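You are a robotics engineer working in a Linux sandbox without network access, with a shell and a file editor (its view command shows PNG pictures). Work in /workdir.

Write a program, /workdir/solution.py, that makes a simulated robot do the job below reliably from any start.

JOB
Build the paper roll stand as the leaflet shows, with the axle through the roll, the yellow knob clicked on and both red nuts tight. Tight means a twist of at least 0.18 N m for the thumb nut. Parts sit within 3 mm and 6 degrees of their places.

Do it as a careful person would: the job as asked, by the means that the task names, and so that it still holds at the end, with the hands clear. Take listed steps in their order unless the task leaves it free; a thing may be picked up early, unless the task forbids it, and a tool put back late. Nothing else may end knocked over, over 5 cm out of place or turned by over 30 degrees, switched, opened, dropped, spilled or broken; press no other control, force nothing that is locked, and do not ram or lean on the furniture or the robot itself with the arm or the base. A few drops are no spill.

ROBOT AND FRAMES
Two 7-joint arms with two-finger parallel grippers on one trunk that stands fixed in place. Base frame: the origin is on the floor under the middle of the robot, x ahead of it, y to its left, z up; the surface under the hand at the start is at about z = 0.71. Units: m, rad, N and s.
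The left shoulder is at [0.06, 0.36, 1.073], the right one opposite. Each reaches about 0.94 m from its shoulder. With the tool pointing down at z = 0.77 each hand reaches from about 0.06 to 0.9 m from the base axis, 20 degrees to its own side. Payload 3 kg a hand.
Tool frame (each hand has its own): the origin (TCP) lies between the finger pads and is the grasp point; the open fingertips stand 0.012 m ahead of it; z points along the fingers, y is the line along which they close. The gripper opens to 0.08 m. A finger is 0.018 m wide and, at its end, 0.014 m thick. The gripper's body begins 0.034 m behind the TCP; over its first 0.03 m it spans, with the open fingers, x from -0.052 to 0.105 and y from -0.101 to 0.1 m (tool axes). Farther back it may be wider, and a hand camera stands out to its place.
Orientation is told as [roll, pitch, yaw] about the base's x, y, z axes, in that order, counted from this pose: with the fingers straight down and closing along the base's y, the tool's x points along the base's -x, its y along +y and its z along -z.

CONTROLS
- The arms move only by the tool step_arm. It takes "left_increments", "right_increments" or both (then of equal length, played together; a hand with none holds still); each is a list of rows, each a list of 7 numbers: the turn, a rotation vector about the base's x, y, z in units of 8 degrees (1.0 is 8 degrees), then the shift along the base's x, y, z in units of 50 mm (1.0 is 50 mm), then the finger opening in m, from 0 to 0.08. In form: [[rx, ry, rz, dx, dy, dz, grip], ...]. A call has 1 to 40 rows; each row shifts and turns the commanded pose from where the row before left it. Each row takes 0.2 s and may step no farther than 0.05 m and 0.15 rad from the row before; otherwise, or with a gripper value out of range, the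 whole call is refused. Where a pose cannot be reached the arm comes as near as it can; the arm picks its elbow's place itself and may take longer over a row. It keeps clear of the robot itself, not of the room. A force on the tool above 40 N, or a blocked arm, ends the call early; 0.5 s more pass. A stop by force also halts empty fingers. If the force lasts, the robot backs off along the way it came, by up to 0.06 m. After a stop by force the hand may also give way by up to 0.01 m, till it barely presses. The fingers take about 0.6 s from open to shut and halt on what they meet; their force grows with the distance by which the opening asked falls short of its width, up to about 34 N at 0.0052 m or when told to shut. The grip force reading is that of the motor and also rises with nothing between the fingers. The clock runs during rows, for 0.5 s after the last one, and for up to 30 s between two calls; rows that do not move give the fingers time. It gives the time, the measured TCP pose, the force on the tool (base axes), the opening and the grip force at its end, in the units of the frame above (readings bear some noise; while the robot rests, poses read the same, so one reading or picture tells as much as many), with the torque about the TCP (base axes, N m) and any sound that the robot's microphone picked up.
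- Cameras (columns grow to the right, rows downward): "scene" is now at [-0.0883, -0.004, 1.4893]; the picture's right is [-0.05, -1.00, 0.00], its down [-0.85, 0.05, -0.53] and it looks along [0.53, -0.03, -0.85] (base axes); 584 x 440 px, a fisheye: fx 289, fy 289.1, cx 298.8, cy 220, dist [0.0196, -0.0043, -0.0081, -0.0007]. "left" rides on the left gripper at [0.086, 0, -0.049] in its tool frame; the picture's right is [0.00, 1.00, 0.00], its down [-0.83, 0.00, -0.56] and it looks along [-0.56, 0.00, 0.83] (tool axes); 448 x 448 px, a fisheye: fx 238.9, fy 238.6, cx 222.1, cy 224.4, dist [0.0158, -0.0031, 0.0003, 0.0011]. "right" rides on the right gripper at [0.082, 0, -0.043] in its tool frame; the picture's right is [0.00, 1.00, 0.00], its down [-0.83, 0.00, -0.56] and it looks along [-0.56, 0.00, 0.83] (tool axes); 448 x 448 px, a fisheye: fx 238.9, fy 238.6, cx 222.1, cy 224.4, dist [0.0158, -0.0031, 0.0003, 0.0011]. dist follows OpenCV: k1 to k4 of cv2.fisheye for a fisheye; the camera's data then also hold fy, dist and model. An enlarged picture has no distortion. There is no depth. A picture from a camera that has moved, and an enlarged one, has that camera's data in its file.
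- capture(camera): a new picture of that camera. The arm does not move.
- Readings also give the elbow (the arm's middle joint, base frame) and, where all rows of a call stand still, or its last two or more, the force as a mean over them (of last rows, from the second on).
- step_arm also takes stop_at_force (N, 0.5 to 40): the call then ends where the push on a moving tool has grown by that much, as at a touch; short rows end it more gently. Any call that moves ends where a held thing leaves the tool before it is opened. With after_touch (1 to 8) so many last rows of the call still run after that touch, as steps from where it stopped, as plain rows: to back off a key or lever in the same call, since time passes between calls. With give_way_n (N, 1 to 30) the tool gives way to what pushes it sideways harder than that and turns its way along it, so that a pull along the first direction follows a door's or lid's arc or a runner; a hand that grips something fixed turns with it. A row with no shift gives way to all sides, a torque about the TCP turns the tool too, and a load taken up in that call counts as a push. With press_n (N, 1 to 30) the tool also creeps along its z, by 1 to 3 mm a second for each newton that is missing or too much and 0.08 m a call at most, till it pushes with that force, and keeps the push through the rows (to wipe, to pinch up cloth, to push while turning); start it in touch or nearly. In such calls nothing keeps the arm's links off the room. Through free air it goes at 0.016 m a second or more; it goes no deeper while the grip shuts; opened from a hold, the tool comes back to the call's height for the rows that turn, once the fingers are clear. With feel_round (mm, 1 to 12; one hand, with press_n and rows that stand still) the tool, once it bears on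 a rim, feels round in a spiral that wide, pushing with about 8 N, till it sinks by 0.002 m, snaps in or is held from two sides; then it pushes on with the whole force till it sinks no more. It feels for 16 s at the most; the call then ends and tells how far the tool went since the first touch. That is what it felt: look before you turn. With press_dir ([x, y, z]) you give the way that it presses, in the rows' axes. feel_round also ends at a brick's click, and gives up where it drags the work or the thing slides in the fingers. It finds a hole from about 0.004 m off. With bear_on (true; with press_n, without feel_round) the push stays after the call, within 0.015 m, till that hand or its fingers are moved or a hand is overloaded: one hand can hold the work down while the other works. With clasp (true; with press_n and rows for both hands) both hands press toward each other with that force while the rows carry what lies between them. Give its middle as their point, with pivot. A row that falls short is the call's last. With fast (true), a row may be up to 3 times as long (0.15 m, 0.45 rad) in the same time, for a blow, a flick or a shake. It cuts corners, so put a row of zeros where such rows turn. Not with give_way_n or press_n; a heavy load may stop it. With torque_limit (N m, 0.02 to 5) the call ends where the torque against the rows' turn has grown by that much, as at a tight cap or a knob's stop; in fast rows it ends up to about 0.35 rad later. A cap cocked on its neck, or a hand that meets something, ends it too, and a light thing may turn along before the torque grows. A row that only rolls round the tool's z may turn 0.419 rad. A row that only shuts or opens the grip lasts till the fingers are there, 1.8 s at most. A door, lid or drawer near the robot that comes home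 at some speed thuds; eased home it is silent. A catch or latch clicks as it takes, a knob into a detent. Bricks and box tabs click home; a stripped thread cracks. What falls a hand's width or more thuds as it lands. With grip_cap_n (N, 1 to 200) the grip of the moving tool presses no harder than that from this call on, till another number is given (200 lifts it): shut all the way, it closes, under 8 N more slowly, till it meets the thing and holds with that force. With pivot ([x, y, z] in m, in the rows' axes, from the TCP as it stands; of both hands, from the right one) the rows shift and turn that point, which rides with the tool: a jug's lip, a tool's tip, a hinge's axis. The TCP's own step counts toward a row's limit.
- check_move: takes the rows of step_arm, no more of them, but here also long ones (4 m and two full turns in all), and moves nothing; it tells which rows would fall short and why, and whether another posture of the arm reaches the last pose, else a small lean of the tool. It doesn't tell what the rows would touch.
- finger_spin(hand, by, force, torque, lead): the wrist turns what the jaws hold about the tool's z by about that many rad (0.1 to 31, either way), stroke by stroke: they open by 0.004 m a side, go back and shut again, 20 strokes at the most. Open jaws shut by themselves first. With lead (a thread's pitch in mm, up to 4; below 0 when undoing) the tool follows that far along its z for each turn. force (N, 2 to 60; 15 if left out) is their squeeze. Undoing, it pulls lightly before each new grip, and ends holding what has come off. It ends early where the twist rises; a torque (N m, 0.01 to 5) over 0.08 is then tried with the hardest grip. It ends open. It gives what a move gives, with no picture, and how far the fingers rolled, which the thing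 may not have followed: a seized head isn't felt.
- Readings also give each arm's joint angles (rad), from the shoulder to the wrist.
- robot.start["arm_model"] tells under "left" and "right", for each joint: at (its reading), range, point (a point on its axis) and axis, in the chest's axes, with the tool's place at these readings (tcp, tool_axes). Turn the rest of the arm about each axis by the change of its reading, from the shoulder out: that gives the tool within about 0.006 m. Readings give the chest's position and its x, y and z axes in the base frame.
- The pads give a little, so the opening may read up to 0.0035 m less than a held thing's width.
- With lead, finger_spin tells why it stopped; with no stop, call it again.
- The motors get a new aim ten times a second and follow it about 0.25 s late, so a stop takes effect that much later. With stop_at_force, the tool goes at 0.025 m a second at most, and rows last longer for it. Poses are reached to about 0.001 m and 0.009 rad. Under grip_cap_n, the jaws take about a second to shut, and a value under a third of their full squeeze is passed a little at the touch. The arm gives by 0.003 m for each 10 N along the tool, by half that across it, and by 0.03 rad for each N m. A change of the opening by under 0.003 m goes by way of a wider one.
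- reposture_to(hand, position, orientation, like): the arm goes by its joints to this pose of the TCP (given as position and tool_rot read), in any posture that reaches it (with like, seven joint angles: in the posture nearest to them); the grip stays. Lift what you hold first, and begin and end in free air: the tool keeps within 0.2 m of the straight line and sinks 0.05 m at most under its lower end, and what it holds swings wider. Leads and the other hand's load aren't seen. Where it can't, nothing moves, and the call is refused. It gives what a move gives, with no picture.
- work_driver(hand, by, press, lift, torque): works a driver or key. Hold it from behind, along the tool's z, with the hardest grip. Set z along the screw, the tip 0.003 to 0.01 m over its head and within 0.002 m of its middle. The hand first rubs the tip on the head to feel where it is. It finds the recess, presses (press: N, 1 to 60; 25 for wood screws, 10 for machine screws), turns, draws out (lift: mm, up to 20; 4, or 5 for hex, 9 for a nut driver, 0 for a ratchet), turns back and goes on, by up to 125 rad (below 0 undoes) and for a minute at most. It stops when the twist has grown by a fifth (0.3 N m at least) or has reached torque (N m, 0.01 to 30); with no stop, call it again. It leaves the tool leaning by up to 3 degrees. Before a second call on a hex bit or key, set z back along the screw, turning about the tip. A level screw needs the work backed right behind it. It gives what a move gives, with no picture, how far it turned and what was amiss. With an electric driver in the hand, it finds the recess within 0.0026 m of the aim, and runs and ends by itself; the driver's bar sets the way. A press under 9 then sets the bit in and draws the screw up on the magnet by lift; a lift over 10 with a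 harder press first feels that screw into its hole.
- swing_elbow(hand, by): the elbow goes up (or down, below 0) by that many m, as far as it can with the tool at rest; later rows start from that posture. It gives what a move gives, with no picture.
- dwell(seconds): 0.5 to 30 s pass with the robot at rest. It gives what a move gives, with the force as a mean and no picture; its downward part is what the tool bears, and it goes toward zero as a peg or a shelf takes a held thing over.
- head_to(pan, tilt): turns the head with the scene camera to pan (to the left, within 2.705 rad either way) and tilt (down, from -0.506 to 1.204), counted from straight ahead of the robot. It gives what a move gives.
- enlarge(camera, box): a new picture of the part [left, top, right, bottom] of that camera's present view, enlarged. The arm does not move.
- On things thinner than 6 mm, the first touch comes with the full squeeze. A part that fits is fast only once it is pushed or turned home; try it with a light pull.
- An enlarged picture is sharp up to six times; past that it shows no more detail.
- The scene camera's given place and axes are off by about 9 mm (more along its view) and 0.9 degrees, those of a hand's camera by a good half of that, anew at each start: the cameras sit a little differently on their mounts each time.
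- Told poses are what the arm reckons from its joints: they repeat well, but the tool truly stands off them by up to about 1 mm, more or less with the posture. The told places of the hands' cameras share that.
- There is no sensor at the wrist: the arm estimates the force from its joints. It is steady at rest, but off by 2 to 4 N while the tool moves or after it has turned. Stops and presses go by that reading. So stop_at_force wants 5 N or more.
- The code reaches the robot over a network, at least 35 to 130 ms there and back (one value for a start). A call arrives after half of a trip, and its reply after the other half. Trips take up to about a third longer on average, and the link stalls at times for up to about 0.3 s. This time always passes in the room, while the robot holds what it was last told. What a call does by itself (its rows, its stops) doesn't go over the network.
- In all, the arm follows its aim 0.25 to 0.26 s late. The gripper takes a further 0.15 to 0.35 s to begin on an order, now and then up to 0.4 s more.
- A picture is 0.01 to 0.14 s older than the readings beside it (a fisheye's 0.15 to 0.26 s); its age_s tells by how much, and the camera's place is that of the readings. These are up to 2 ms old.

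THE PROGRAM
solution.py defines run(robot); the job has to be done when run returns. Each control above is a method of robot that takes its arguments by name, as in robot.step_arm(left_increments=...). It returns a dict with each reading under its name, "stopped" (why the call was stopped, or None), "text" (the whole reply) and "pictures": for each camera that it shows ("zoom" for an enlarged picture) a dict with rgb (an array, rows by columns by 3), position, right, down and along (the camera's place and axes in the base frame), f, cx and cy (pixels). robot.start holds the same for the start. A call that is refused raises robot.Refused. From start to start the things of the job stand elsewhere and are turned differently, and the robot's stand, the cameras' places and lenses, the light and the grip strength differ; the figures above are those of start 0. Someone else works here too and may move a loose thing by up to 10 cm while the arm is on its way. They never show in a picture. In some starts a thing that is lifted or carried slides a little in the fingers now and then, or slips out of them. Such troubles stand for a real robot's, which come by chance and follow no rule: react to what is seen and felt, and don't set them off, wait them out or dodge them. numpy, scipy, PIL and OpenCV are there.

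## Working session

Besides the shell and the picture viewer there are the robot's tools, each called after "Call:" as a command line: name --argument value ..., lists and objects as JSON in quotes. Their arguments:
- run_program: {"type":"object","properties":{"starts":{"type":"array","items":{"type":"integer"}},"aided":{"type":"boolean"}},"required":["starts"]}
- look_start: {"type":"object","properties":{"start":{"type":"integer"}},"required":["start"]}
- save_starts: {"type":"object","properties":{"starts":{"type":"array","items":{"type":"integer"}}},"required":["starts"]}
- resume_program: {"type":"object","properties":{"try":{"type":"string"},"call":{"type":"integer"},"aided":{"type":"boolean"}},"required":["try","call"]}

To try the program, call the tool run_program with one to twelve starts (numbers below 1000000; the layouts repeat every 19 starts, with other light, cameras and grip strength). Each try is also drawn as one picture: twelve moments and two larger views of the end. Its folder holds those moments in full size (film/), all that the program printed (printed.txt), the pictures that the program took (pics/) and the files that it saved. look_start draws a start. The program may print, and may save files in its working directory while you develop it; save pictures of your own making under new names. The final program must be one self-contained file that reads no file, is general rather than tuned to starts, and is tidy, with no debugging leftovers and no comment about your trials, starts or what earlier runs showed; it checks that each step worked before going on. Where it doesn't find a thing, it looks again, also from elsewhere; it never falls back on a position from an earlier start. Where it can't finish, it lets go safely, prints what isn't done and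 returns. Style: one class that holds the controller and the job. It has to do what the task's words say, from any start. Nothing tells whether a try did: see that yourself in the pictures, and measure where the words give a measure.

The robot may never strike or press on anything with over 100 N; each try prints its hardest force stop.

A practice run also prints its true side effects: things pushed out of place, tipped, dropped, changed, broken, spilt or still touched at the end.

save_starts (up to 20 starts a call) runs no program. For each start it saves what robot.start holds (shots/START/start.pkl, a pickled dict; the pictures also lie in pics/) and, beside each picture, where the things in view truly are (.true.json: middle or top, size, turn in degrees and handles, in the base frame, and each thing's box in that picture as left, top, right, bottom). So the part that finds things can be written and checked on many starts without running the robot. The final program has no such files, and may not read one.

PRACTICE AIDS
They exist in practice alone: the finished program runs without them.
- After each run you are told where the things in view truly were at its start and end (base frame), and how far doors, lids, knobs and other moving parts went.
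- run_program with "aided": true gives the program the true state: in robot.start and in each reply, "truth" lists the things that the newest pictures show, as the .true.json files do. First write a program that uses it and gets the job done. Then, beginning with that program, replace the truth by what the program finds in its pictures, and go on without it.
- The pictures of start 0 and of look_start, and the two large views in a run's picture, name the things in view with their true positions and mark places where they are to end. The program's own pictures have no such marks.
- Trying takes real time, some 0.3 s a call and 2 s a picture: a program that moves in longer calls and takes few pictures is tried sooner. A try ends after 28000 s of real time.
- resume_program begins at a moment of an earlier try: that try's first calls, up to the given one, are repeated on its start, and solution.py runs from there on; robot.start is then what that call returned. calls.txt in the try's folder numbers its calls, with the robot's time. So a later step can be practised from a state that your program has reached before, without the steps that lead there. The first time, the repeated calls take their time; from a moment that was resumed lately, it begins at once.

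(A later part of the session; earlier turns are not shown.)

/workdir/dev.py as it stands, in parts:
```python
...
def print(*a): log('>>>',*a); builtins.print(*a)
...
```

Call:
run_program --starts '[106,107,108,109,110,111,112,113,114,115,116,117]'

```text
start 106: the program ran to its end; ended at 1246 s after 673 calls; force stops 0; side effects: none; picture: runs/067_start106/film.png
truly, at the start (base frame, m): roll stand board middle [0.707, 0.017, 0.731], turned 167.0 degrees; forked side piece middle [0.72, -0.291, 0.72], turned 26.0 degrees; forked side piece middle [0.732, -0.38, 0.72], turned 26.0 degrees; wooden axle middle [0.6, 0.321, 0.729], turned -177.0 degrees; drawing paper roll middle [0.668, 0.326, 0.742], turned -177.0 degrees; pen ledge middle [0.819, 0.387, 0.729], turned 88.0 degrees; paper clamp bar middle [0.551, 0.319, 0.726], turned -87.0 degrees; thumb nut middle [0.677, -0.163, 0.718], turned 154.0 degrees; thumb nut middle [0.557, -0.184, 0.718], turned -154.0 degrees; axle knob middle [0.602, -0.405, 0.724], turned -84.0 degrees; large black parts tray middle [0.674, 0.326, 0.719], turned -87.0 degrees; small black parts tray middle [0.688, -0.339, 0.715], turned -85.0 degrees; roll stand leaflet middle [0.999, 0.364, 0.843], turned -91.0 degrees
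truly, at the end (base frame, m): roll stand board middle [0.59, -0.031, 0.731], turned -106.0 degrees; forked side piece middle [0.592, -0.151, 0.769], turned -106.0 degrees; forked side piece middle [0.655, 0.07, 0.769], turned 74.0 degrees; wooden axle middle [0.624, -0.039, 0.775], turned 164.0 degrees; drawing paper roll middle [0.624, -0.041, 0.771], turned 60.0 degrees; pen ledge middle [0.624, -0.04, 0.82], turned 74.0 degrees; paper clamp bar middle [0.539, -0.016, 0.735], turned -106.0 degrees; thumb nut middle [0.574, 0.104, 0.748], turned -68.0 degrees; thumb nut middle [0.505, -0.137, 0.748], turned -174.0 degrees; axle knob middle [0.586, -0.171, 0.775], turned -16.0 degrees
The stand is built.

start 107: the program ran to its end; ended at 1006 s after 538 calls; force stops 0; side effects: none; picture: runs/067_start107/film.png
truly, at the start (base frame, m): roll stand board middle [0.574, 0.022, 0.731], turned -98.0 degrees; forked side piece middle [0.656, -0.223, 0.72], turned 27.0 degrees; forked side piece middle [0.658, -0.313, 0.72], turned 27.0 degrees; wooden axle middle [0.581, 0.379, 0.729], turned -174.0 degrees; drawing paper roll middle [0.649, 0.387, 0.742], turned -174.0 degrees; pen ledge middle [0.774, 0.302, 0.729], turned -103.0 degrees; paper clamp bar middle [0.532, 0.374, 0.726], turned -84.0 degrees; thumb nut middle [0.486, -0.412, 0.718], turned -87.0 degrees; thumb nut middle [0.6, -0.452, 0.718], turned -153.0 degrees; axle knob middle [0.57, -0.327, 0.724], turned -149.0 degrees; small black parts tray middle [0.619, -0.267, 0.715], turned -91.0 degrees; large black parts tray middle [0.655, 0.388, 0.719], turned -84.0 degrees; pine green marker cap middle [0.937, -0.29, 0.826], turned -74.0 degrees; salmon marker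 cap middle [0.949, -0.28, 0.829], turned -101.0 degrees; lilac marker cap middle [0.935, -0.331, 0.82], turned 26.0 degrees; yellow marker cap middle [0.962, -0.272, 0.825], turned -96.0 degrees
truly, at the end (base frame, m): roll stand board middle [0.571, 0.028, 0.731], turned -99.0 degrees; forked side piece middle [0.624, 0.136, 0.769], turned 81.0 degrees; forked side piece middle [0.589, -0.091, 0.769], turned 81.0 degrees; wooden axle middle [0.607, 0.026, 0.775], turned 171.0 degrees; drawing paper roll middle [0.607, 0.024, 0.771], turned 43.0 degrees; pen ledge middle [0.606, 0.023, 0.82], turned -99.0 degrees; paper clamp bar middle [0.519, 0.036, 0.735], turned -99.0 degrees; thumb nut middle [0.5, -0.087, 0.748], turned -82.0 degrees; thumb nut middle [0.539, 0.16, 0.748], turned 176.0 degrees; axle knob middle [0.586, -0.11, 0.775], turned -9.0 degrees
Trouble: the nut2 is not where it was.
The stand is built.

start 108: the program ran to its end; ended at 1146 s after 626 calls; force stops 0; side effects: none; picture: runs/067_start108/film.png
truly, at the start (base frame, m): roll stand board middle [0.455, -0.045, 0.731], turned -168.0 degrees; forked side piece middle [0.409, -0.3, 0.72], turned 1.0 degrees; forked side piece middle [0.414, -0.39, 0.72], turned 1.0 degrees; wooden axle middle [0.395, 0.311, 0.729], turned -175.0 degrees; drawing paper roll middle [0.463, 0.318, 0.742], turned -175.0 degrees; pen ledge middle [0.553, 0.326, 0.729], turned -85.0 degrees; paper clamp bar middle [0.345, 0.307, 0.726], turned -85.0 degrees; thumb nut middle [0.415, -0.183, 0.718], turned -163.0 degrees; thumb nut middle [0.256, -0.181, 0.718], turned -120.0 degrees; axle knob middle [0.327, -0.197, 0.72], turned 49.0 degrees; small black parts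 tray middle [0.373, -0.346, 0.715], turned -89.0 degrees; large black parts tray middle [0.469, 0.318, 0.719], turned -85.0 degrees; pine green marker cap middle [0.737, -0.341, 0.826], turned -74.0 degrees; salmon marker cap middle [0.749, -0.33, 0.829], turned -101.0 degrees; roll stand leaflet middle [0.76, 0.352, 0.843], turned -91.0 degrees; lilac marker cap middle [0.735, -0.381, 0.82], turned 26.0 degrees
truly, at the end (base frame, m): roll stand board middle [0.468, -0.022, 0.731], turned -101.0 degrees; forked side piece middle [0.525, 0.084, 0.769], turned 79.0 degrees; forked side piece middle [0.481, -0.142, 0.769], turned 79.0 degrees; wooden axle middle [0.503, -0.027, 0.775], turned 169.0 degrees; drawing paper roll middle [0.503, -0.028, 0.771], turned -11.0 degrees; pen ledge middle [0.502, -0.029, 0.82], turned -101.0 degrees; paper clamp bar middle [0.417, -0.012, 0.735], turned -101.0 degrees; thumb nut middle [0.393, -0.135, 0.748], turned -147.0 degrees; thumb nut middle [0.44, 0.11, 0.748], turned -147.0 degrees; axle knob middle [0.477, -0.163, 0.775], turned 169.0 degrees; small black parts tray middle [0.373, -0.346, 0.715], turned -89.0 degrees; large black parts tray middle [0.47, 0.318, 0.719], turned -85.0 degrees
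Trouble: a part slipped out of the fingers.
Trouble: the knob is not where it was.
The stand is built.

start 109: the program ran to its end; ended at 948 s after 501 calls; force stops 0; side effects: none; picture: runs/067_start109/film.png
truly, at the start (base frame, m): roll stand board middle [0.489, 0.114, 0.731], turned -88.0 degrees; forked side piece middle [0.502, -0.155, 0.72], turned 0.0 degrees; forked side piece middle [0.506, -0.245, 0.72], turned 0.0 degrees; wooden axle middle [0.397, 0.454, 0.729], turned -179.0 degrees; drawing paper roll middle [0.466, 0.455, 0.742], turned -179.0 degrees; pen ledge middle [0.557, 0.457, 0.729], turned -89.0 degrees; paper clamp bar middle [0.348, 0.454, 0.726], turned -89.0 degrees; thumb nut middle [0.318, 0.203, 0.718], turned -113.0 degrees; thumb nut middle [0.516, -0.349, 0.718], turned -110.0 degrees; axle knob middle [0.363, -0.041, 0.72], turned 74.0 degrees; pine green marker cap middle [0.787, -0.19, 0.826], turned -74.0 degrees; salmon marker cap middle [0.799, -0.18, 0.829], turned -101.0 degrees; yellow marker cap middle [0.812, -0.172, 0.825], turned -96.0 degrees; lilac marker cap middle [0.785, -0.231, 0.82], turned 26.0 degrees; mint green marker cap middle [0.799, -0.223, 0.823], turned 41.0 degrees; turquoise marker cap middle [0.827, -0.173, 0.825], turned -79.0 degrees
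truly, at the end (base frame, m): roll stand board middle [0.487, 0.123, 0.731], turned -90.0 degrees; forked side piece middle [0.524, 0.009, 0.769], turned 90.0 degrees; forked side piece middle [0.522, 0.238, 0.769], turned 90.0 degrees; wooden axle middle [0.523, 0.126, 0.775], turned -179.0 degrees; drawing paper roll middle [0.523, 0.125, 0.771], turned -87.0 degrees; pen ledge middle [0.522, 0.123, 0.82], turned -89.0 degrees; paper clamp bar middle [0.434, 0.123, 0.735], turned -90.0 degrees; thumb nut middle [0.434, 0.248, 0.748], turned -143.0 degrees; thumb nut middle [0.436, -0.002, 0.748], turned -102.0 degrees; axle knob middle [0.524, -0.012, 0.775], turned -179.0 degrees; large black parts tray middle [0.472, 0.455, 0.719], turned -89.0 degrees
The stand is built.

start 110: the program ran to its end; ended at 1027 s after 564 calls; force stops 0; side effects: none; picture: runs/067_start110/film.png
truly, at the start (base frame, m): roll stand board middle [0.623, 0.04, 0.731], turned 144.0 degrees; forked side piece middle [0.587, -0.199, 0.72], turned 0.0 degrees; forked side piece middle [0.591, -0.289, 0.72], turned 0.0 degrees; wooden axle middle [0.52, 0.421, 0.729], turned 175.0 degrees; drawing paper roll middle [0.588, 0.416, 0.742], turned 175.0 degrees; pen ledge middle [0.679, 0.408, 0.729], turned -95.0 degrees; paper clamp bar middle [0.471, 0.426, 0.726], turned -95.0 degrees; thumb nut middle [0.416, 0.047, 0.718], turned 153.0 degrees; thumb nut middle [0.559, -0.398, 0.718], turned 30.0 degrees; axle knob middle [0.489, -0.404, 0.72], turned 130.0 degrees; small black parts tray middle [0.55, -0.244, 0.715], turned -90.0 degrees; large black parts tray middle [0.594, 0.415, 0.719], turned -95.0 degrees; pine green marker cap middle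 [0.887, -0.24, 0.826], turned -74.0 degrees; salmon marker cap middle [0.899, -0.23, 0.829], turned -101.0 degrees; lilac marker cap middle [0.885, -0.281, 0.82], turned 26.0 degrees; yellow marker cap middle [0.912, -0.222, 0.825], turned -96.0 degrees
truly, at the end (base frame, m): roll stand board middle [0.609, 0.072, 0.731], turned -97.0 degrees; forked side piece middle [0.657, 0.182, 0.769], turned 84.0 degrees; forked side piece middle [0.631, -0.046, 0.769], turned -97.0 degrees; wooden axle middle [0.645, 0.069, 0.775], turned 174.0 degrees; drawing paper roll middle [0.645, 0.069, 0.771], turned -55.0 degrees; pen ledge middle [0.644, 0.068, 0.82], turned -96.0 degrees; paper clamp bar middle [0.557, 0.079, 0.735], turned -97.0 degrees; thumb nut middle [0.571, 0.202, 0.748], turned 72.0 degrees; thumb nut middle [0.543, -0.046, 0.748], turned -20.0 degrees; axle knob middle [0.629, -0.068, 0.775], turned 174.0 degrees; large black parts tray middle [0.594, 0.415, 0.719], turned -95.0 degrees
The stand is built.

start 111: the program ran to its end; ended at 1043 s after 565 calls; force stops 0; side effects: none; picture: runs/067_start111/film.png
truly, at the start (base frame, m): roll stand board middle [0.582, -0.009, 0.731], turned -8.0 degrees; forked side piece middle [0.579, -0.296, 0.72], turned 0.0 degrees; forked side piece middle [0.579, -0.386, 0.72], turned -1.0 degrees; wooden axle middle [0.469, 0.328, 0.729], turned -167.0 degrees; drawing paper roll middle [0.536, 0.344, 0.742], turned -167.0 degrees; pen ledge middle [0.628, 0.391, 0.729], turned -71.0 degrees; paper clamp bar middle [0.42, 0.318, 0.726], turned -77.0 degrees; thumb nut middle [0.415, -0.314, 0.718], turned -35.0 degrees; thumb nut middle [0.453, -0.157, 0.718],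 turned 86.0 degrees; axle knob middle [0.524, -0.167, 0.72], turned -6.0 degrees; small black parts tray middle [0.541, -0.339, 0.715], turned -92.0 degrees; pine green marker cap middle [0.837, -0.34, 0.826], turned -74.0 degrees; salmon marker cap middle [0.849, -0.33, 0.829], turned -101.0 degrees; large black parts tray middle [0.541, 0.345, 0.719], turned -77.0 degrees; yellow marker cap middle [0.862, -0.322, 0.825], turned -96.0 degrees; lilac marker cap middle [0.835, -0.381, 0.82], turned 26.0 degrees
truly, at the end (base frame, m): roll stand board middle [0.531, -0.038, 0.731], turned -91.0 degrees; forked side piece middle [0.568, 0.077, 0.769], turned 89.0 degrees; forked side piece middle [0.565, -0.153, 0.769], turned 89.0 degrees; wooden axle middle [0.567, -0.035, 0.775], turned 179.0 degrees; drawing paper roll middle [0.567, -0.037, 0.771], turned 44.0 degrees; pen ledge middle [0.566, -0.038, 0.82], turned -91.0 degrees; paper clamp bar middle [0.479, -0.037, 0.735], turned -91.0 degrees; thumb nut middle [0.477, -0.162, 0.748], turned -67.0 degrees; thumb nut middle [0.481, 0.088, 0.748], turned 83.0 degrees; axle knob middle [0.564, -0.173, 0.775], turned -1.0 degrees; large black parts tray middle [0.542, 0.345, 0.719], turned -77.0 degrees
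The stand is built.

start 112: the program ran to its end; ended at 1005 s after 544 calls; force stops 0; side effects: none; picture: runs/067_start112/film.png
truly, at the start (base frame, m): roll stand board middle [0.607, -0.068, 0.731], turned -88.0 degrees; forked side piece middle [0.595, -0.316, 0.72], turned 2.0 degrees; forked side piece middle [0.602, -0.406, 0.72], turned 2.0 degrees; wooden axle middle [0.533, 0.352, 0.729], turned 173.0 degrees; drawing paper roll middle [0.601, 0.344, 0.742], turned 173.0 degrees; pen ledge middle [0.707, 0.279, 0.729], turned -104.0 degrees; paper clamp bar middle [0.484, 0.359, 0.726], turned -97.0 degrees; thumb nut middle [0.403, -0.254, 0.718], turned -97.0 degrees; thumb nut middle [0.472, -0.144, 0.718], turned 141.0 degrees; axle knob middle [0.424, -0.009, 0.72], turned 38.0 degrees; small black parts tray middle [0.56, -0.362, 0.715], turned -88.0 degrees; large black parts tray middle [0.607, 0.344, 0.719], turned -97.0 degrees; pine green marker cap middle [0.887, -0.34, 0.826], turned -74.0 degrees; salmon marker cap middle [0.899, -0.33, 0.829], turned -101.0 degrees; lilac marker cap middle [0.885, -0.381, 0.82], turned 26.0 degrees; roll stand leaflet middle [0.929, 0.355, 0.843], turned -86.0 degrees
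truly, at the end (base frame, m): roll stand board middle [0.577, -0.018, 0.731], turned -92.0 degrees; forked side piece middle [0.609, -0.133, 0.769], turned 88.0 degrees; forked side piece middle [0.616, 0.096, 0.769], turned 88.0 degrees; wooden axle middle [0.613, -0.015, 0.775], turned 178.0 degrees; drawing paper roll middle [0.612, -0.017, 0.771], turned -114.0 degrees; pen ledge middle [0.612, -0.019, 0.82], turned -92.0 degrees; paper clamp bar middle [0.525, -0.017, 0.735], turned -92.0 degrees; thumb nut middle [0.521, -0.141, 0.748], turned -87.0 degrees; thumb nut middle [0.528, 0.109, 0.748], turned 112.0 degrees; axle knob middle [0.609, -0.153, 0.775], turned 178.0 degrees; small black parts tray middle [0.56, -0.362, 0.715], turned -88.0 degrees
The stand is built.

start 113: the program ran to its end; ended at 512 s after 315 calls; force stops 0; side effects: none; picture: runs/067_start113/film.png
truly, at the start (base frame, m): roll stand board middle [0.405, -0.039, 0.731], turned 87.0 degrees; forked side piece middle [0.471, -0.302, 0.72], turned 9.0 degrees; forked side piece middle [0.468, -0.392, 0.72], turned 10.0 degrees; wooden axle middle [0.39, 0.349, 0.729], turned 171.0 degrees; drawing paper roll middle [0.457, 0.339, 0.742], turned 171.0 degrees; pen ledge middle [0.547, 0.325, 0.729], turned -99.0 degrees; paper clamp bar middle [0.341, 0.357, 0.726], turned -99.0 degrees; thumb nut middle [0.263, 0.028, 0.718], turned 34.0 degrees; thumb nut middle [0.281, -0.305, 0.718], turned 98.0 degrees; axle knob middle [0.32, -0.38, 0.725], turned 176.0 degrees; roll stand leaflet middle [0.771, 0.352, 0.843], turned -90.0 degrees; large black parts tray middle [0.463, 0.338, 0.719], turned -99.0 degrees; small black parts tray middle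 [0.431, -0.344, 0.715], turned -94.0 degrees; striped drawing middle [0.798, -0.024, 0.711], its own corners [[0.91, -0.167, 0.71], [0.895, 0.129, 0.719], [0.687, 0.117, 0.726], [0.712, -0.169, 0.73]], 100% lying open; pine green marker cap middle [0.737, -0.341, 0.826], turned -74.0 degrees; salmon marker cap middle [0.749, -0.33, 0.829], turned -101.0 degrees
truly, at the end (base frame, m): roll stand board middle [0.454, -0.041, 0.731], turned -89.0 degrees; forked side piece middle [0.489, 0.074, 0.769], turned 91.0 degrees; forked side piece middle [0.492, -0.156, 0.769], turned -89.0 degrees; wooden axle middle [0.49, -0.037, 0.775], turned -179.0 degrees; drawing paper roll middle [0.49, -0.039, 0.771], turned 1.0 degrees; pen ledge middle [0.548, 0.324, 0.729], turned -99.0 degrees; paper clamp bar middle [0.342, 0.357, 0.726], turned -99.0 degrees; thumb nut middle [0.263, 0.028, 0.718], turned 34.0 degrees; thumb nut middle [0.281, -0.305, 0.718], turned 98.0 degrees; axle knob middle [0.321, -0.378, 0.726], turned 176.0 degrees; small black parts tray middle [0.433, -0.342, 0.715], turned -94.0 degrees; large black parts tray middle [0.464, 0.338, 0.719], turned -99.0 degrees
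Trouble: the fork2 is not where it was.
Trouble: the knob is stuck fast on the small tray.
Trouble: the knob is stuck fast on the small tray.
Not done: the knob, centring the roll, the ledge, the bar, the right nut, the left nut, the last look.

start 114: the program ran to its end; ended at 981 s after 547 calls; force stops 0; side effects: none; picture: runs/067_start114/film.png
truly, at the start (base frame, m): roll stand board middle [0.476, -0.011, 0.731], turned -7.0 degrees; forked side piece middle [0.452, -0.285, 0.72], turned -62.0 degrees; forked side piece middle [0.441, -0.374, 0.72], turned -62.0 degrees; wooden axle middle [0.359, 0.354, 0.729], turned 179.0 degrees; drawing paper roll middle [0.427, 0.353, 0.742], turned 179.0 degrees; pen ledge middle [0.556, 0.392, 0.729], turned 95.0 degrees; paper clamp bar middle [0.309, 0.355, 0.726], turned -91.0 degrees; thumb nut middle [0.34, -0.158, 0.718], turned 0.0 degrees; thumb nut middle [0.489, -0.213, 0.718], turned -143.0 degrees; axle knob middle [0.421, -0.204, 0.72], turned 9.0 degrees; roll stand leaflet middle [0.774, 0.398, 0.843], turned -93.0 degrees; pine green marker cap middle [0.737, -0.29, 0.826], turned -74.0 degrees; salmon marker cap middle [0.749, -0.28, 0.829], turned -101.0 degrees; yellow marker cap middle [0.762, -0.272, 0.825], turned -96.0 degrees; lilac marker cap middle [0.735, -0.331, 0.82], turned 26.0 degrees; large black parts tray middle [0.433, 0.353, 0.719], turned -91.0 degrees
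truly, at the end (base frame, m): roll stand board middle [0.454, -0.004, 0.731], turned -89.0 degrees; forked side piece middle [0.493, -0.118, 0.769], turned 91.0 degrees; forked side piece middle [0.487, 0.111, 0.769], turned 91.0 degrees; wooden axle middle [0.49, -0.002, 0.775], turned -179.0 degrees; drawing paper roll middle [0.49, -0.004, 0.771], turned -116.0 degrees; pen ledge middle [0.489, -0.003, 0.82], turned 91.0 degrees; paper clamp bar middle [0.402, -0.006, 0.735], turned -89.0 degrees; thumb nut middle [0.404, -0.13, 0.748], turned -27.0 degrees; thumb nut middle [0.4, 0.12, 0.748], turned 117.0 degrees; axle knob middle [0.493, -0.14, 0.775], turned -179.0 degrees; large black parts tray middle [0.434, 0.353, 0.719], turned -91.0 degrees; small black parts tray middle [0.409, -0.323, 0.715], turned -99.0 degrees
The stand is built.

start 115: the program ran to its end; ended at 1034 s after 555 calls; force stops 0; side effects: none; picture: runs/067_start115/film.png
truly, at the start (base frame, m): roll stand board middle [0.577, 0.087, 0.731], turned -88.0 degrees; forked side piece middle [0.579, -0.152, 0.72], turned -2.0 degrees; forked side piece middle [0.581, -0.242, 0.72], turned -2.0 degrees; wooden axle middle [0.457, 0.496, 0.729], turned 172.0 degrees; drawing paper roll middle [0.524, 0.487, 0.742], turned 172.0 degrees; pen ledge middle [0.671, 0.538, 0.729], turned -103.0 degrees; paper clamp bar middle [0.408, 0.504, 0.726], turned -98.0 degrees; thumb nut middle [0.425, 0.128, 0.718], turned 15.0 degrees; thumb nut middle [0.56, -0.351, 0.718], turned 26.0 degrees; axle knob middle [0.375, -0.217, 0.72], turned -32.0 degrees; large black parts tray middle [0.53, 0.487, 0.719], turned -98.0 degrees; small black parts tray middle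 [0.542, -0.196, 0.715], turned -92.0 degrees; pine green marker cap middle [0.837, -0.19, 0.826], turned -74.0 degrees; lilac marker cap middle [0.835, -0.231, 0.82], turned 26.0 degrees; salmon marker cap middle [0.849, -0.18, 0.829], turned -101.0 degrees; mint green marker cap middle [0.849, -0.223, 0.823], turned 41.0 degrees
truly, at the end (base frame, m): roll stand board middle [0.573, 0.091, 0.731], turned -89.0 degrees; forked side piece middle [0.611, -0.023, 0.769], turned 91.0 degrees; forked side piece middle [0.606, 0.207, 0.769], turned 91.0 degrees; wooden axle middle [0.609, 0.095, 0.775], turned -179.0 degrees; drawing paper roll middle [0.609, 0.092, 0.771], turned 59.0 degrees; pen ledge middle [0.608, 0.092, 0.82], turned -89.0 degrees; paper clamp bar middle [0.52, 0.09, 0.735], turned -89.0 degrees; thumb nut middle [0.518, 0.215, 0.748], turned -5.0 degrees; thumb nut middle [0.524, -0.035, 0.748], turned 34.0 degrees; axle knob middle [0.612, -0.043, 0.775], turned -179.0 degrees; large black parts tray middle [0.531, 0.486, 0.719], turned -98.0 degrees
Trouble: a part slipped out of the fingers.
The stand is built.

start 116: the program ran to its end; ended at 959 s after 526 calls; force stops 0; side effects: none; picture: runs/067_start116/film.png
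truly, at the start (base frame, m): roll stand board middle [0.625, 0.055, 0.731], turned -85.0 degrees; forked side piece middle [0.615, -0.236, 0.72], turned -74.0 degrees; forked side piece middle [0.618, -0.326, 0.72], turned -74.0 degrees; wooden axle middle [0.542, 0.416, 0.729], turned -175.0 degrees; drawing paper roll middle [0.61, 0.422, 0.742], turned -175.0 degrees; pen ledge middle [0.701, 0.43, 0.729], turned -85.0 degrees; paper clamp bar middle [0.493, 0.413, 0.726], turned -85.0 degrees; thumb nut middle [0.453, 0.084, 0.718], turned -102.0 degrees; thumb nut middle [0.426, -0.36, 0.718], turned -32.0 degrees; axle knob middle [0.437, -0.301, 0.72], turned -57.0 degrees; small black parts tray middle [0.578, -0.281, 0.715], turned -90.0 degrees; large black parts tray middle [0.616, 0.423, 0.719], turned -85.0 degrees; roll stand leaflet middle [0.908, 0.452, 0.843], turned -90.0 degrees; pine green marker cap middle [0.887, -0.24, 0.826], turned -74.0 degrees; emerald green marker cap middle [0.833, -0.097, 0.716], turned -77.0 degrees; salmon marker cap middle [0.899, -0.23, 0.829], turned -101.0 degrees
truly, at the end (base frame, m): roll stand board middle [0.621, 0.054, 0.731], turned -86.0 degrees; forked side piece middle [0.666, -0.058, 0.769], turned 94.0 degrees; forked side piece middle [0.648, 0.171, 0.769], turned 95.0 degrees; wooden axle middle [0.657, 0.06, 0.775], turned -176.0 degrees; drawing paper roll middle [0.657, 0.056, 0.771], turned 55.0 degrees; pen ledge middle [0.656, 0.057, 0.82], turned -85.0 degrees; paper clamp bar middle [0.57, 0.05, 0.735], turned -86.0 degrees; thumb nut middle [0.56, 0.174, 0.748], turned -175.0 degrees; thumb nut middle [0.579, -0.075, 0.748], turned -70.0 degrees; axle knob middle [0.668, -0.077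, 0.775], turned 4.0 degrees
The stand is built.

start 117: the program ran to its end; ended at 1095 s after 559 calls; force stops 0; side effects: none; picture: runs/067_start117/film.png
truly, at the start (base frame, m): roll stand board middle [0.41, 0.107, 0.731], turned 75.0 degrees; forked side piece middle [0.465, -0.163, 0.72], turned -110.0 degrees; forked side piece middle [0.482, -0.251, 0.72], turned -110.0 degrees; wooden axle middle [0.36, 0.489, 0.729], turned 178.0 degrees; drawing paper roll middle [0.428, 0.487, 0.742], turned 178.0 degrees; pen ledge middle [0.579, 0.229, 0.725], turned 85.0 degrees; paper clamp bar middle [0.31, 0.492, 0.726], turned -92.0 degrees; thumb nut middle [0.361, -0.295, 0.722], turned -97.0 degrees; thumb nut middle [0.276, -0.119, 0.718], turned 146.0 degrees; axle knob middle [0.254, -0.191, 0.72], turned 25.0 degrees; large black parts tray middle [0.434, 0.487, 0.719], turned -92.0 degrees; emerald green marker cap middle [0.683, -0.047, 0.716], turned -77.0 degrees; roll stand leaflet middle [0.736, 0.495, 0.843], turned -89.0 degrees; rose pink marker cap middle [0.697, -0.039, 0.716], turned -79.0 degrees; salmon marker cap middle [0.749, -0.18, 0.829], turned -101.0 degrees; pine green marker cap middle [0.737, -0.19, 0.826], turned -74.0 degrees
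truly, at the end (base frame, m): roll stand board middle [0.415, 0.091, 0.731], turned -102.0 degrees; forked side piece middle [0.473, 0.196, 0.769], turned 78.0 degrees; forked side piece middle [0.426, -0.029, 0.769], turned -102.0 degrees; wooden axle middle [0.45, 0.086, 0.775], turned 168.0 degrees; drawing paper roll middle [0.449, 0.082, 0.771], turned 128.0 degrees; pen ledge middle [0.449, 0.084, 0.82], turned 78.0 degrees; paper clamp bar middle [0.364, 0.102, 0.735], turned -102.0 degrees; thumb nut middle [0.338, -0.021, 0.748], turned -162.0 degrees; thumb nut middle [0.39, 0.224, 0.748], turned 102.0 degrees; axle knob middle [0.422, -0.049, 0.775], turned 168.0 degrees; large black parts tray middle [0.435, 0.487, 0.719], turned -92.0 degrees
Trouble: a part slipped out of the fingers.
The stand is built.
```

```bash
cd /workdir; cp solution.py final_v10.py; cat > chk.py <<'EOF'
import numpy as np
D={
106:((590,-31),-106,[(592,-151),(655,70)],(624,-39),(624,-41),(624,-40),(539,-16),[(574,104),(505,-137)],(586,-171)),
107:((571,28),-99,[(624,136),(589,-91)],(607,26),(607,24),(606,23),(519,36),[(500,-87),(539,160)],(586,-110)),
108:((468,-22),-101,[(525,84),(481,-142)],(503,-27),(503,-28),(502,-29),(417,-12),[(393,-135),(440,110)],(477,-163)),
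109:((487,123),-90,[(524,9),(522,238)],(523,126),(523,125),(522,123),(434,123),[(434,248),(436,-2)],(524,-12)),
110:((609,72),-97,[(657,182),(631,-46)],(645,69),(645,69),(644,68),(557,79),[(571,202),(543,-46)],(629,-68)),
111:((531,-38),-91,[(568,77),(565,-153)],(567,-35),(567,-37),(566,-38),(479,-37),[(477,-162),(481,88)],(564,-173)),
112:((577,-18),-92,[(609,-133),(616,96)],(613,-15),(612,-17),(612,-19),(525,-17),[(521,-141),(528,109)],(609,-153)),
114:((454,-4),-89,[(493,-118),(487,111)],(490,-2),(490,-4),(489,-3),(402,-6),[(404,-130),(400,120)],(493,-140)),
115:((573,91),-89,[(611,-23),(606,207)],(609,95),(609,92),(608,92),(520,90),[(518,215),(524,-35)],(612,-43)),
116:((621,54),-86,[(666,-58),(648,171)],(657,60),(657,56),(656,57),(570,50),[(560,174),(579,-75)],(668,-77)),
117:((415,91),-102,[(473,196),(426,-29)],(450,86),(449,82),(449,84),(364,102),[(338,-21),(390,224)],(422,-49))}
for k,(b,yaw,f,ax,ro,le,ba,n,kn) in D.items():
    n=sorted(n,key=lambda p:-p[1]); f=sorted(f,key=lambda p:-p[1])
    d=np.subtract(n[1],n[0])+np.subtract(f[1],f[0]); x=d/np.linalg.norm(d); R=np.array([x,[-x[1],x[0]]])
    o=lambda p,t: R@np.subtract(p,b)-t
    offs=dict(f1=o(f[0],(-115,35)),f2=o(f[1],(115,35)),axle=o(ax,(-3.65,35)),roll=o(ro,(0,35)),ledge=o(le,(0,35)),bar=o(ba,(0,-52)),n1=o(n[0],(-125,-52)),n2=o(n[1],(125,-52)),knob=o(kn,(134.5,35)))
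    print(k,' '.join(f'{a} {np.linalg.norm(v):.1f}' for a,v in offs.items()))
EOF
python3 chk.py; cat runs/067_start108/printed.txt | tail -5
```

```text
106 f1 0.2 f2 0.2 axle 2.0 roll 0.5 ledge 0.7 bar 1.2 n1 0.6 n2 0.7 knob 1.3
107 f1 0.7 f2 1.2 axle 0.9 roll 2.0 ledge 0.6 bar 0.6 n1 0.5 n2 0.6 knob 1.2
108 f1 0.9 f2 0.6 axle 1.9 roll 0.9 ledge 0.5 bar 0.1 n1 0.9 n2 0.3 knob 2.3
109 f1 1.0 f2 1.3 axle 1.4 roll 2.0 ledge 0.3 bar 1.1 n1 0.4 n2 0.4 knob 1.2
110 f1 0.4 f2 0.3 axle 2.8 roll 1.5 ledge 0.2 bar 1.2 n1 0.4 n2 0.4 knob 2.4
111 f1 0.6 f2 0.8 axle 1.0 roll 1.8 ledge 0.5 bar 0.2 n1 0.3 n2 0.3 knob 0.0
112 f1 0.7 f2 1.0 axle 1.0 roll 2.0 ledge 0.0 bar 0.5 n1 0.9 n2 0.6 knob 1.1
114 f1 0.8 f2 1.6 axle 2.6 roll 1.2 ledge 0.3 bar 0.9 n1 0.6 n2 0.6 knob 2.6
115 f1 0.7 f2 0.4 axle 1.2 roll 1.0 ledge 0.2 bar 1.0 n1 0.3 n2 0.2 knob 1.0
116 f1 1.0 f2 1.2 axle 1.4 roll 1.3 ledge 0.3 bar 0.8 n1 0.8 n2 0.4 knob 1.8
117 f1 0.3 f2 0.5 axle 1.4 roll 1.8 ledge 0.3 bar 0.3 n1 0.1 n2 0.5 knob 1.3
Trouble: a part slipped out of the fingers.
Trouble: the knob is not where it was.
The stand is built.
```

View /workdir/runs/067_start108/film.png

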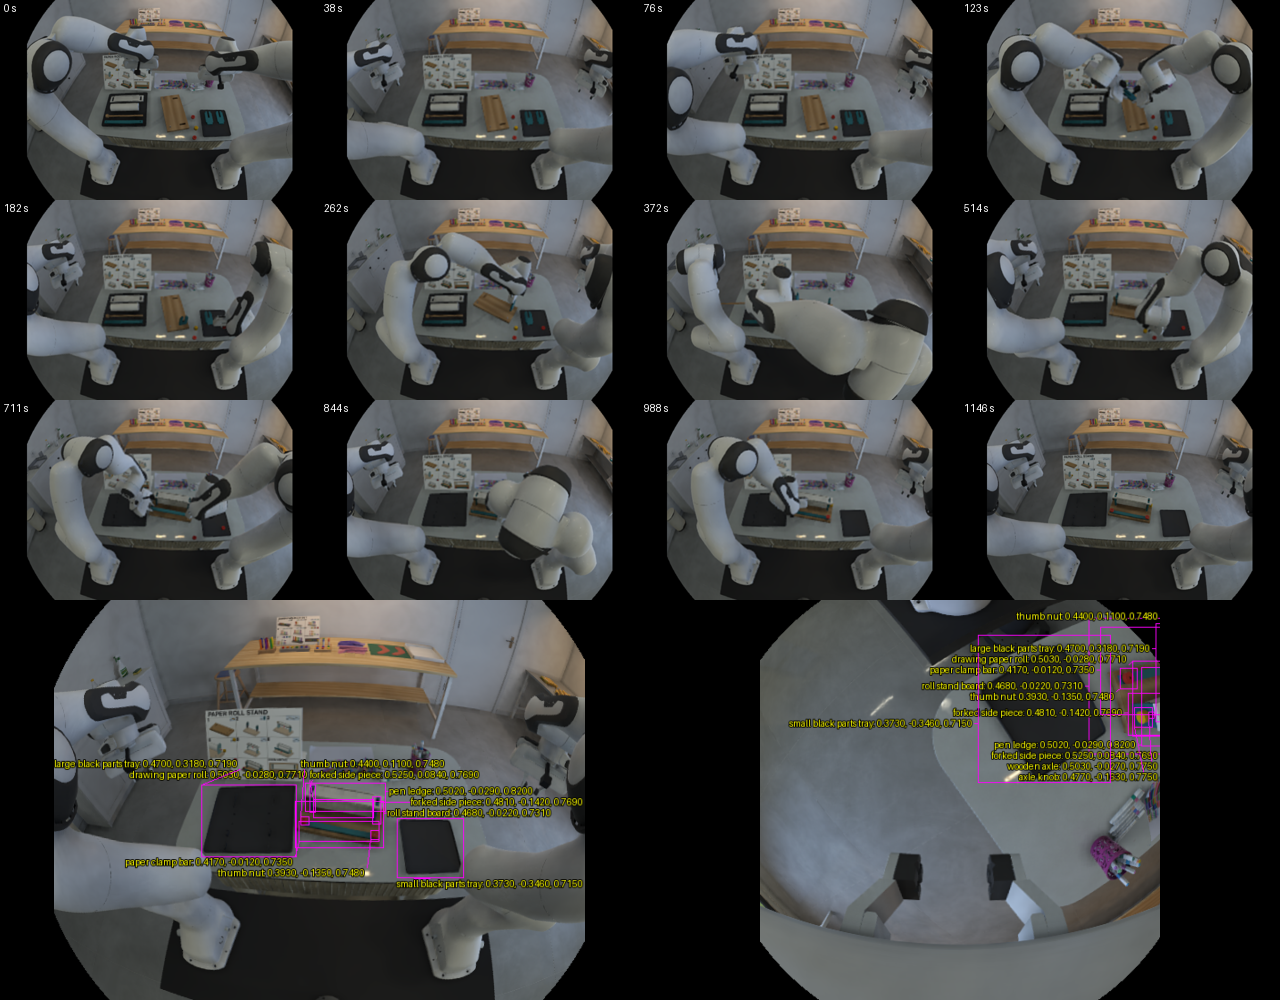

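```bash
cd /workdir; sed -i "s/    print(k,.*/    print(k,' '.join(f'{a} {np.round(offs[a],1)}' for a in ('axle','knob','roll','ledge','bar','f1','f2')))/" chk.py; python3 chk.py; for f in t_pry*.py; do echo "--- $f"; head -c 1100 $f; done
```

```text
106 axle [ 2.  -0.1] knob [ 1.2 -0.4] roll [0.3 0.4] ledge [-0.7  0.2] bar [-0.4 -1.2] f1 [ 0.  -0.2] f2 [-0.2 -0.1]
107 axle [0.1 0.9] knob [-0.5  1.1] roll [-1.6  1.2] ledge [-0.5  0.4] bar [ 0.1 -0.6] f1 [0.1 0.7] f2 [-0.2  1.1]
108 axle [1.9 0.3] knob [2.2 0.6] roll [-0.7  0.5] ledge [ 0.4 -0.3] bar [-0.1  0. ] f1 [0.1 0.9] f2 [0.4 0.5]
109 axle [1. 1.] knob [0.8 0.9] roll [-1.7  1. ] ledge [ 0.3 -0. ] bar [-0.4 -1. ] f1 [0.3 1. ] f2 [-0.7  1. ]
110 axle [2.6 1.1] knob [2.4 0.7] roll [-1.1  1.1] ledge [0.  0.2] bar [-1.1 -0.5] f1 [0.3 0.3] f2 [-0.2  0.2]
111 axle [0.1 1. ] knob [ 0. -0.] roll [-1.5  1. ] ledge [-0.5 -0. ] bar [-0.2 -0. ] f1 [-0.5  0.3] f2 [-0.5  0.7]
112 axle [-0.4  0.9] knob [-0.5  0.9] roll [-2. -0.] ledge [-0.  0.] bar [ 0.5 -0. ] f1 [-0.1  0.7] f2 [-1.   0.3]
114 axle [2.4 1. ] knob [2.3 1.2] roll [0.8 1. ] ledge [-0.3  0. ] bar [ 0.9 -0. ] f1 [0.7 0.4] f2 [-0.2  1.6]
115 axle [0.5 1.1] knob [0.4 0.9] roll [-0.2  1. ] ledge [-0.2  0. ] bar [-0.2 -1. ] f1 [-0.2  0.6] f2 [-0.2  0.4]
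116 axle [0.4 1.4] knob [-0.3  1.7] roll [0.8 1. ] ledge [-0.3  0.1] bar [0.1 0.8] f1 [0.4 0.9] f2 [0.1 1.2]
117 axle [1.3 0.3] knob [1.1 0.7] roll [1.8 0.1] ledge [-0.2 -0.3] bar [-0.3 -0.2] f1 [0.3 0.1] f2 [0.2 0.5]
--- t_pry.py
def main(s):
    h='right'
    def st(tag):
        r=s.reading; p=s.robot.capture(camera=h)
        log(tag,round(s.tool(h)[2,3]*1000,1),'F',np.array(r[h+'_contact_force']),'T',np.array(r[h+'_wrist_torque']),'o',s.opening(h),'L',round(s.tool('left')[2,3]*1000,1),np.array(r['left_contact_force']),r.get('heard'),*[(round(t['centre'][1]*1000),round(t['centre'][2]*1000),t['tilt'],t['yaw']) for t in p.get('truth',[]) if 'knob' in t['name'] or 'small' in t['name']])
    tray=s.where['small tray']; k=s.where['knob']=raised(level(s.where['knob']),0.7145)
    grasps=[inv(k)@at(*k[:3,3])@at(z=0.0195)@down(y,l) for l in (15,) for y in (-4,10)]
    s.where['small tray']=at(z=-0.006)@tray
    assert s.take(h,'knob',grasps,LYING); s.where['small tray']=tray; st('taken'); log(show(s.tool(h)),s.reading['right_joint angles'],s.reading['right_elbow'])
    s.mark('taken')
    K=s.where['knob'][:3,3]
    s.set_grip('left',0.0)
    poses=[at(x,y,0.726+0.016)@down(yaw,lean) for x,y in ((.46,-.285),(.48,-.285),(.5,-.283)) for yaw,lean in ((-94,-22),(-115,-22),(-75,-22))]
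    log([round(s.clearance('left',--- t_pry2.py
def main(s):
    h='right'
    def st(tag,pic=True):
        r=s.reading; p=s.robot.capture(camera=h) if pic else {}
        log(tag,round(s.tool(h)[2,3]*1000,1),'F',np.array(r[h+'_contact_force']),'T',np.array(r[h+'_wrist_torque']),'o',s.opening(h),'L',np.array(r['left_contact_force']),*[(round(t['centre'][0]*1000),round(t['centre'][1]*1000),round(t['centre'][2]*1000),t['tilt'],t['yaw']) for t in p.get('truth',[]) if 'knob' in t['name'] or 'small' in t['name']])
    K=s.where['knob'][:3,3].copy(); grip=s.aim[h]; s.held[h]=None
    s.press('left',25,2,bear_on=True,press_dir=[0,-.1,-1]); st('pressed')
    for i in range(44):
        sign=(1,-1)[i%2]
        k=K+[0,-sign*.012,0]
        def P(z,ang): return at(z=z)@at(*k)@turn('x',ang*sign)@at(*-k)@grip
        ok=s.play({h:[0.0,grip,P(.001,4),P(.001,8),P(.001,12),P(.001,16),P(.001,16)]}); st(f'rock {sign}',i%4>1)
        if not ok or s.opening(h)<.0275 and i>3: st('end'); break
        if not s.play({h:[0.036,P(.001,8),grip]}): break
--- t_pry3.py
def main(s):
    h='right'
    def st(tag):
        r=s.reading; p=s.robot.capture(camera=h)
        log(tag,round(s.tool(h)[2,3]*1000,1),'F',np.array(r[h+'_contact_force']),'T',np.array(r[h+'_wrist_torque']),'o',s.opening(h),r.get('heard'),*[(round(t['centre'][1]*1000),round(t['centre'][2]*1000),t['tilt'],t['yaw']) for t in p.get('truth',[]) if 'knob' in t['name'] or 'small' in t['name']])
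    K=s.where['knob'][:3,3]; base=at(z=0.002)@s.aim[h]
    for ang in (0,6,12,16,20,24,28,24,18,12,6,0,-6,-12,-16,-20,-24,-18,-12,-6,0,6,12,18,24,18,12,6,0):
        g=at(*K)@turn('x',ang)@at(*-K)@base
        ok=s.play({h:[g]*3}); st(f'tilt {ang}')
        if not ok: break
--- t_pry4.py
def main(s):
    h='right'
    s.note(s.robot.dwell(seconds=0.5)); s.aim={k:s.tool(k) for k in HANDS}; s.grip[h]=0.0
    def st(tag):
        r=s.reading; p=s.robot.capture(camera=h)
        log(tag,show(s.tool(h)),'F',np.array(r[h+'_contact_force']),'T',np.array(r[h+'_wrist_torque']),'o',s.opening(h),r.get('heard'),*[(np.round(np.array(t['centre'])*1000).tolist(),t['tilt'],t['yaw']) for t in p.get('truth',[]) if 'knob' in t['name'] or 'small' in t['name']])
    P=np.array([.3345,-.381,.715]); base=s.aim[h]; st('start')
    for ang,z in ((0,-2),(4,-2),(8,-2.5),(12,-2.5),(16,-2.5),(20,-2.5),(24,-2.5),(28,-2.5),(32,-2.5),(32,0),(32,4),(32,8)):
        g=at(z=z*MM)@at(*P)@turn('y',ang)@at(*-P)@base
        ok=s.play({h:[g]*3}); st(f'tilt {ang} {z}')
        if not ok: break
--- t_pry5.py
def main(s):
    h='right'
    def st(tag,pic=True):
        r=s.reading; p=s.robot.capture(camera=h) if pic else {}
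        log(tag,round(s.tool(h)[2,3]*1000,1),'F',np.array(r[h+'_contact_force']),'T',np.array(r[h+'_wrist_torque']),'o',s.opening(h),'L',r['left_contact_force'][2],*[(round(t['centre'][0]*1000),round(t['centre'][1]*1000),round(t['centre'][2]*1000),t['tilt']) for t in p.get('truth',[]) if 'knob' in t['name'] or 'small' in t['name']])
        return [t['centre'][2] for t in p.get('truth',[]) if 'knob' in t['name'] or 'small' in t['name']]
    K=s.where['knob'][:3,3]+[0,0,.006]; grip=at(z=-0.001)@s.aim[h]; s.held[h]=None
    s.press('left',28,2,bear_on=True,press_dir=[0,-.1,-1]); st('pressed')
    def P(ang): return at(*K)@turn('x',ang)@at(*-K)@grip
    for i in range(22):
        s.play({h:[0.034,*s.route(h,[grip],0.004),grip,0.0,grip]})
        A=(7,9,11)[min(i//7,2)]
        try: s.play({h:[grip]+[P(A*f) for f in (.5,1,1,.5,0,-.5,-1,-1,-.5,0)]},press_n=6,press_dir=[0,0,1])
        except RuntimeError as e: log(e)
        z=st(f'rock {A}'); s.aim[h]=s.tool(h)
        if--- t_pry6.py
def main(s):
    h='right'
    def st(tag,pic=True):
        r=s.reading; p=s.robot.capture(camera=h) if pic else {}
        log(tag,round(s.tool(h)[2,3]*1000,1),'F',np.array(r[h+'_contact_force']),'T',np.array(r[h+'_wrist_torque']),'o',s.opening(h),'L',r['left_contact_force'][2],*[(round(t['centre'][0]*1000),round(t['centre'][1]*1000),round(t['centre'][2]*1000),t['tilt'],t['yaw']) for t in p.get('truth',[]) if 'knob' in t['name'] or 'small' in t['name']])
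    K=s.where['knob'][:3,3].copy(); grip=at(z=-0.0005)@s.aim[h]; s.held[h]=None
    s.press('left',28,2,bear_on=True,press_dir=[0,-.1,-1]); st('pressed')
    def P(ang,z=0.002): return at(z=z)@at(*K)@turn('z',ang)@at(*-K)@grip
    s.play({h:[0.034,grip,grip,0.0,grip]})
    for ang in (0,5,10,15,20,25,18,11,4,-3,-10,-17,-24,-17,-10,-3):
        try: s.play({h:[P(ang)]*2})
        except RuntimeError as e: log(e); break
        st(f'twist {ang}')
```

```bash
cd /workdir; for d in runs/058_* runs/063_*; do echo "$d: $(awk '/begin centre_roll/{f=1;next} /^== /{f=0} f && /meas/ && /knob/' $d/log.txt | sed -E 's/.*roll [0-9./]+ (\[[^]]*\]).*knob ([0-9./]+) (\[[^]]*\]).*/roll\1 knob \2 \3;/' | tr '\n' ' ')"; done | cut -c1-230
```

```text
runs/058_start62: roll[ 2.2 -0.9 -0. ] knob 0.86 [ 0.4 -0.6  0.8]; 
runs/058_start64: roll[ 1.4 -0.4  0.4] knob 0.87 [ 0.1 -0.1  1. ]; 
runs/058_start67: roll[ 0.8 -0.4  0.4] knob 0.84 [ 0.2 -0.1 -0.3]; roll[-0.7  0.5  0.1] knob 0.84 [-0.1  0.4 -1.2]; 
runs/058_start68: roll[ 0.6 -1.1  0.8] knob 0.88 [ 1.1 -1.3  0.2]; roll[-0.5  0.1  0.6] knob 0.87 [-0.6  1.  -1.2]; roll[-0.1  0.2  0.5] knob 0.87 [-0.4  0.7 -0. ]; roll[-0.3  0.2  0.8] knob 0.87 [-0.6  0.9 -0.2]; 
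runs/058_start70: roll[ 1.8 -2.1 -0.5] knob 0.85 [ 2.1 -2.2  0.9]; roll[-1.4 -0.1  0.6] knob 0.84 [-0.2  0.6 -2. ]; 
runs/058_start73: roll[ 0.2 -0.2 -0.2] knob 0.86 [ 0.9 -1.   1.6]; roll[-1.1 -0.2  0.4] knob 0.86 [-0.9  1.3 -1.5]; roll[ 0.   0.1 -0. ] knob 0.85 [-0.8  1.1  0.1]; roll[ 1.6 -0.1 -0.6] knob 0.86 [-1.   1.4 -0.4]; 
runs/058_start74: roll[1.1 1.6 0.5] knob 0.87 [-0.   0.2 -1. ]; roll[-0.5  0.4 -0.2] knob 0.87 [-0.3  0.6 -1.1]; 
runs/058_start78: roll[ 0.1 -0.5 -0. ] knob 0.87 [ 0.9 -1.  -0.6]; roll[-0.1  0.4  0.8] knob 0.87 [-0.8  1.2 -1.3]; roll[-0.3  0.6  0.9] knob 0.87 [-0.7  1.  -0.2]; roll[-0.4  0.2  0.8] knob 0.87 [-0.6  0.9 -0.2]; 
runs/058_start79: roll[1.2 1.4 0.4] knob 0.88 [-0.2  0.2  1.1]; roll[-1.2 -1.1 -1.1] knob 0.88 [-0.6  0.8  0.1]; 
runs/058_start82: roll[1.3 1.5 0.3] knob 0.83 [ 0.6 -0.8  0.1]; 
runs/058_start87: roll[ 0.8 -0.8 -0.1] knob 0.88 [ 1.5 -1.7  1.8]; roll[-0.6 -1.3  0.1] knob 0.83 [-0.8  1.2 -0.7]; 
runs/058_start90: roll[0.7 0.1 1.7] knob 0.72 [-0.8  1.  -0.9]; roll[ 0.1 -0.5  1.2] knob 0.77 [-0.8  1.   0.3]; 
runs/063_start100: roll[0.7 1.3 0.8] knob 0.86 [-0.8  1.  -1. ]; 
runs/063_start101: roll[1.3 2.1 0.9] knob 0.82 [-0.5  0.6  0.3]; 
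runs/063_start102: roll[ 0.3 -0.7  0.3] knob 0.87 [ 1.2 -1.5  0.7]; roll[-1.   0.4  0.3] knob 0.87 [-0.8  1.2 -2.2]; roll[-1.6 -0.  -0.2] knob 0.87 [-0.9  1.2 -0. ]; 
runs/063_start103: roll[ 3.4  2.7 -0.4] knob 0.86 [ 0.2  0.1 -0.8]; roll[-1.9 -0.5 -1.6] knob 0.85 [-0.7  1.2 -0.6]; 
runs/063_start104: roll[ 1.6 -0.9  0.6] knob 0.85 [ 1.3 -1.5  1. ]; 
runs/063_start105: roll[-0.   1.6  0.8] knob 0.86 [-0.3  0.6 -2.5]; 
runs/063_start94: 
runs/063_start95: roll[ 0.5 -0.7 -0.4] knob 0.80 [ 0.8 -1.   0.5]; roll[ 0.1 -0.8 -0.6] knob 0.84 [-0.9  1.1 -0.4]; 
runs/063_start96: roll[ 0.6 -2.3 -0.2] knob 0.80 [ 1.9 -2.3 -0. ]; roll[-0.7  0.   0.3] knob 0.85 [-0.3  0.5 -1.9]; 
runs/063_start97: roll[ 2.7  1.  -0.4] knob 0.71 [ 0.1 -0.1 -0.1]; 
runs/063_start98: roll[2.9 1.8 1.2] knob 0.83 [-0.6  0.9  0.6]; 
runs/063_start99: 
```

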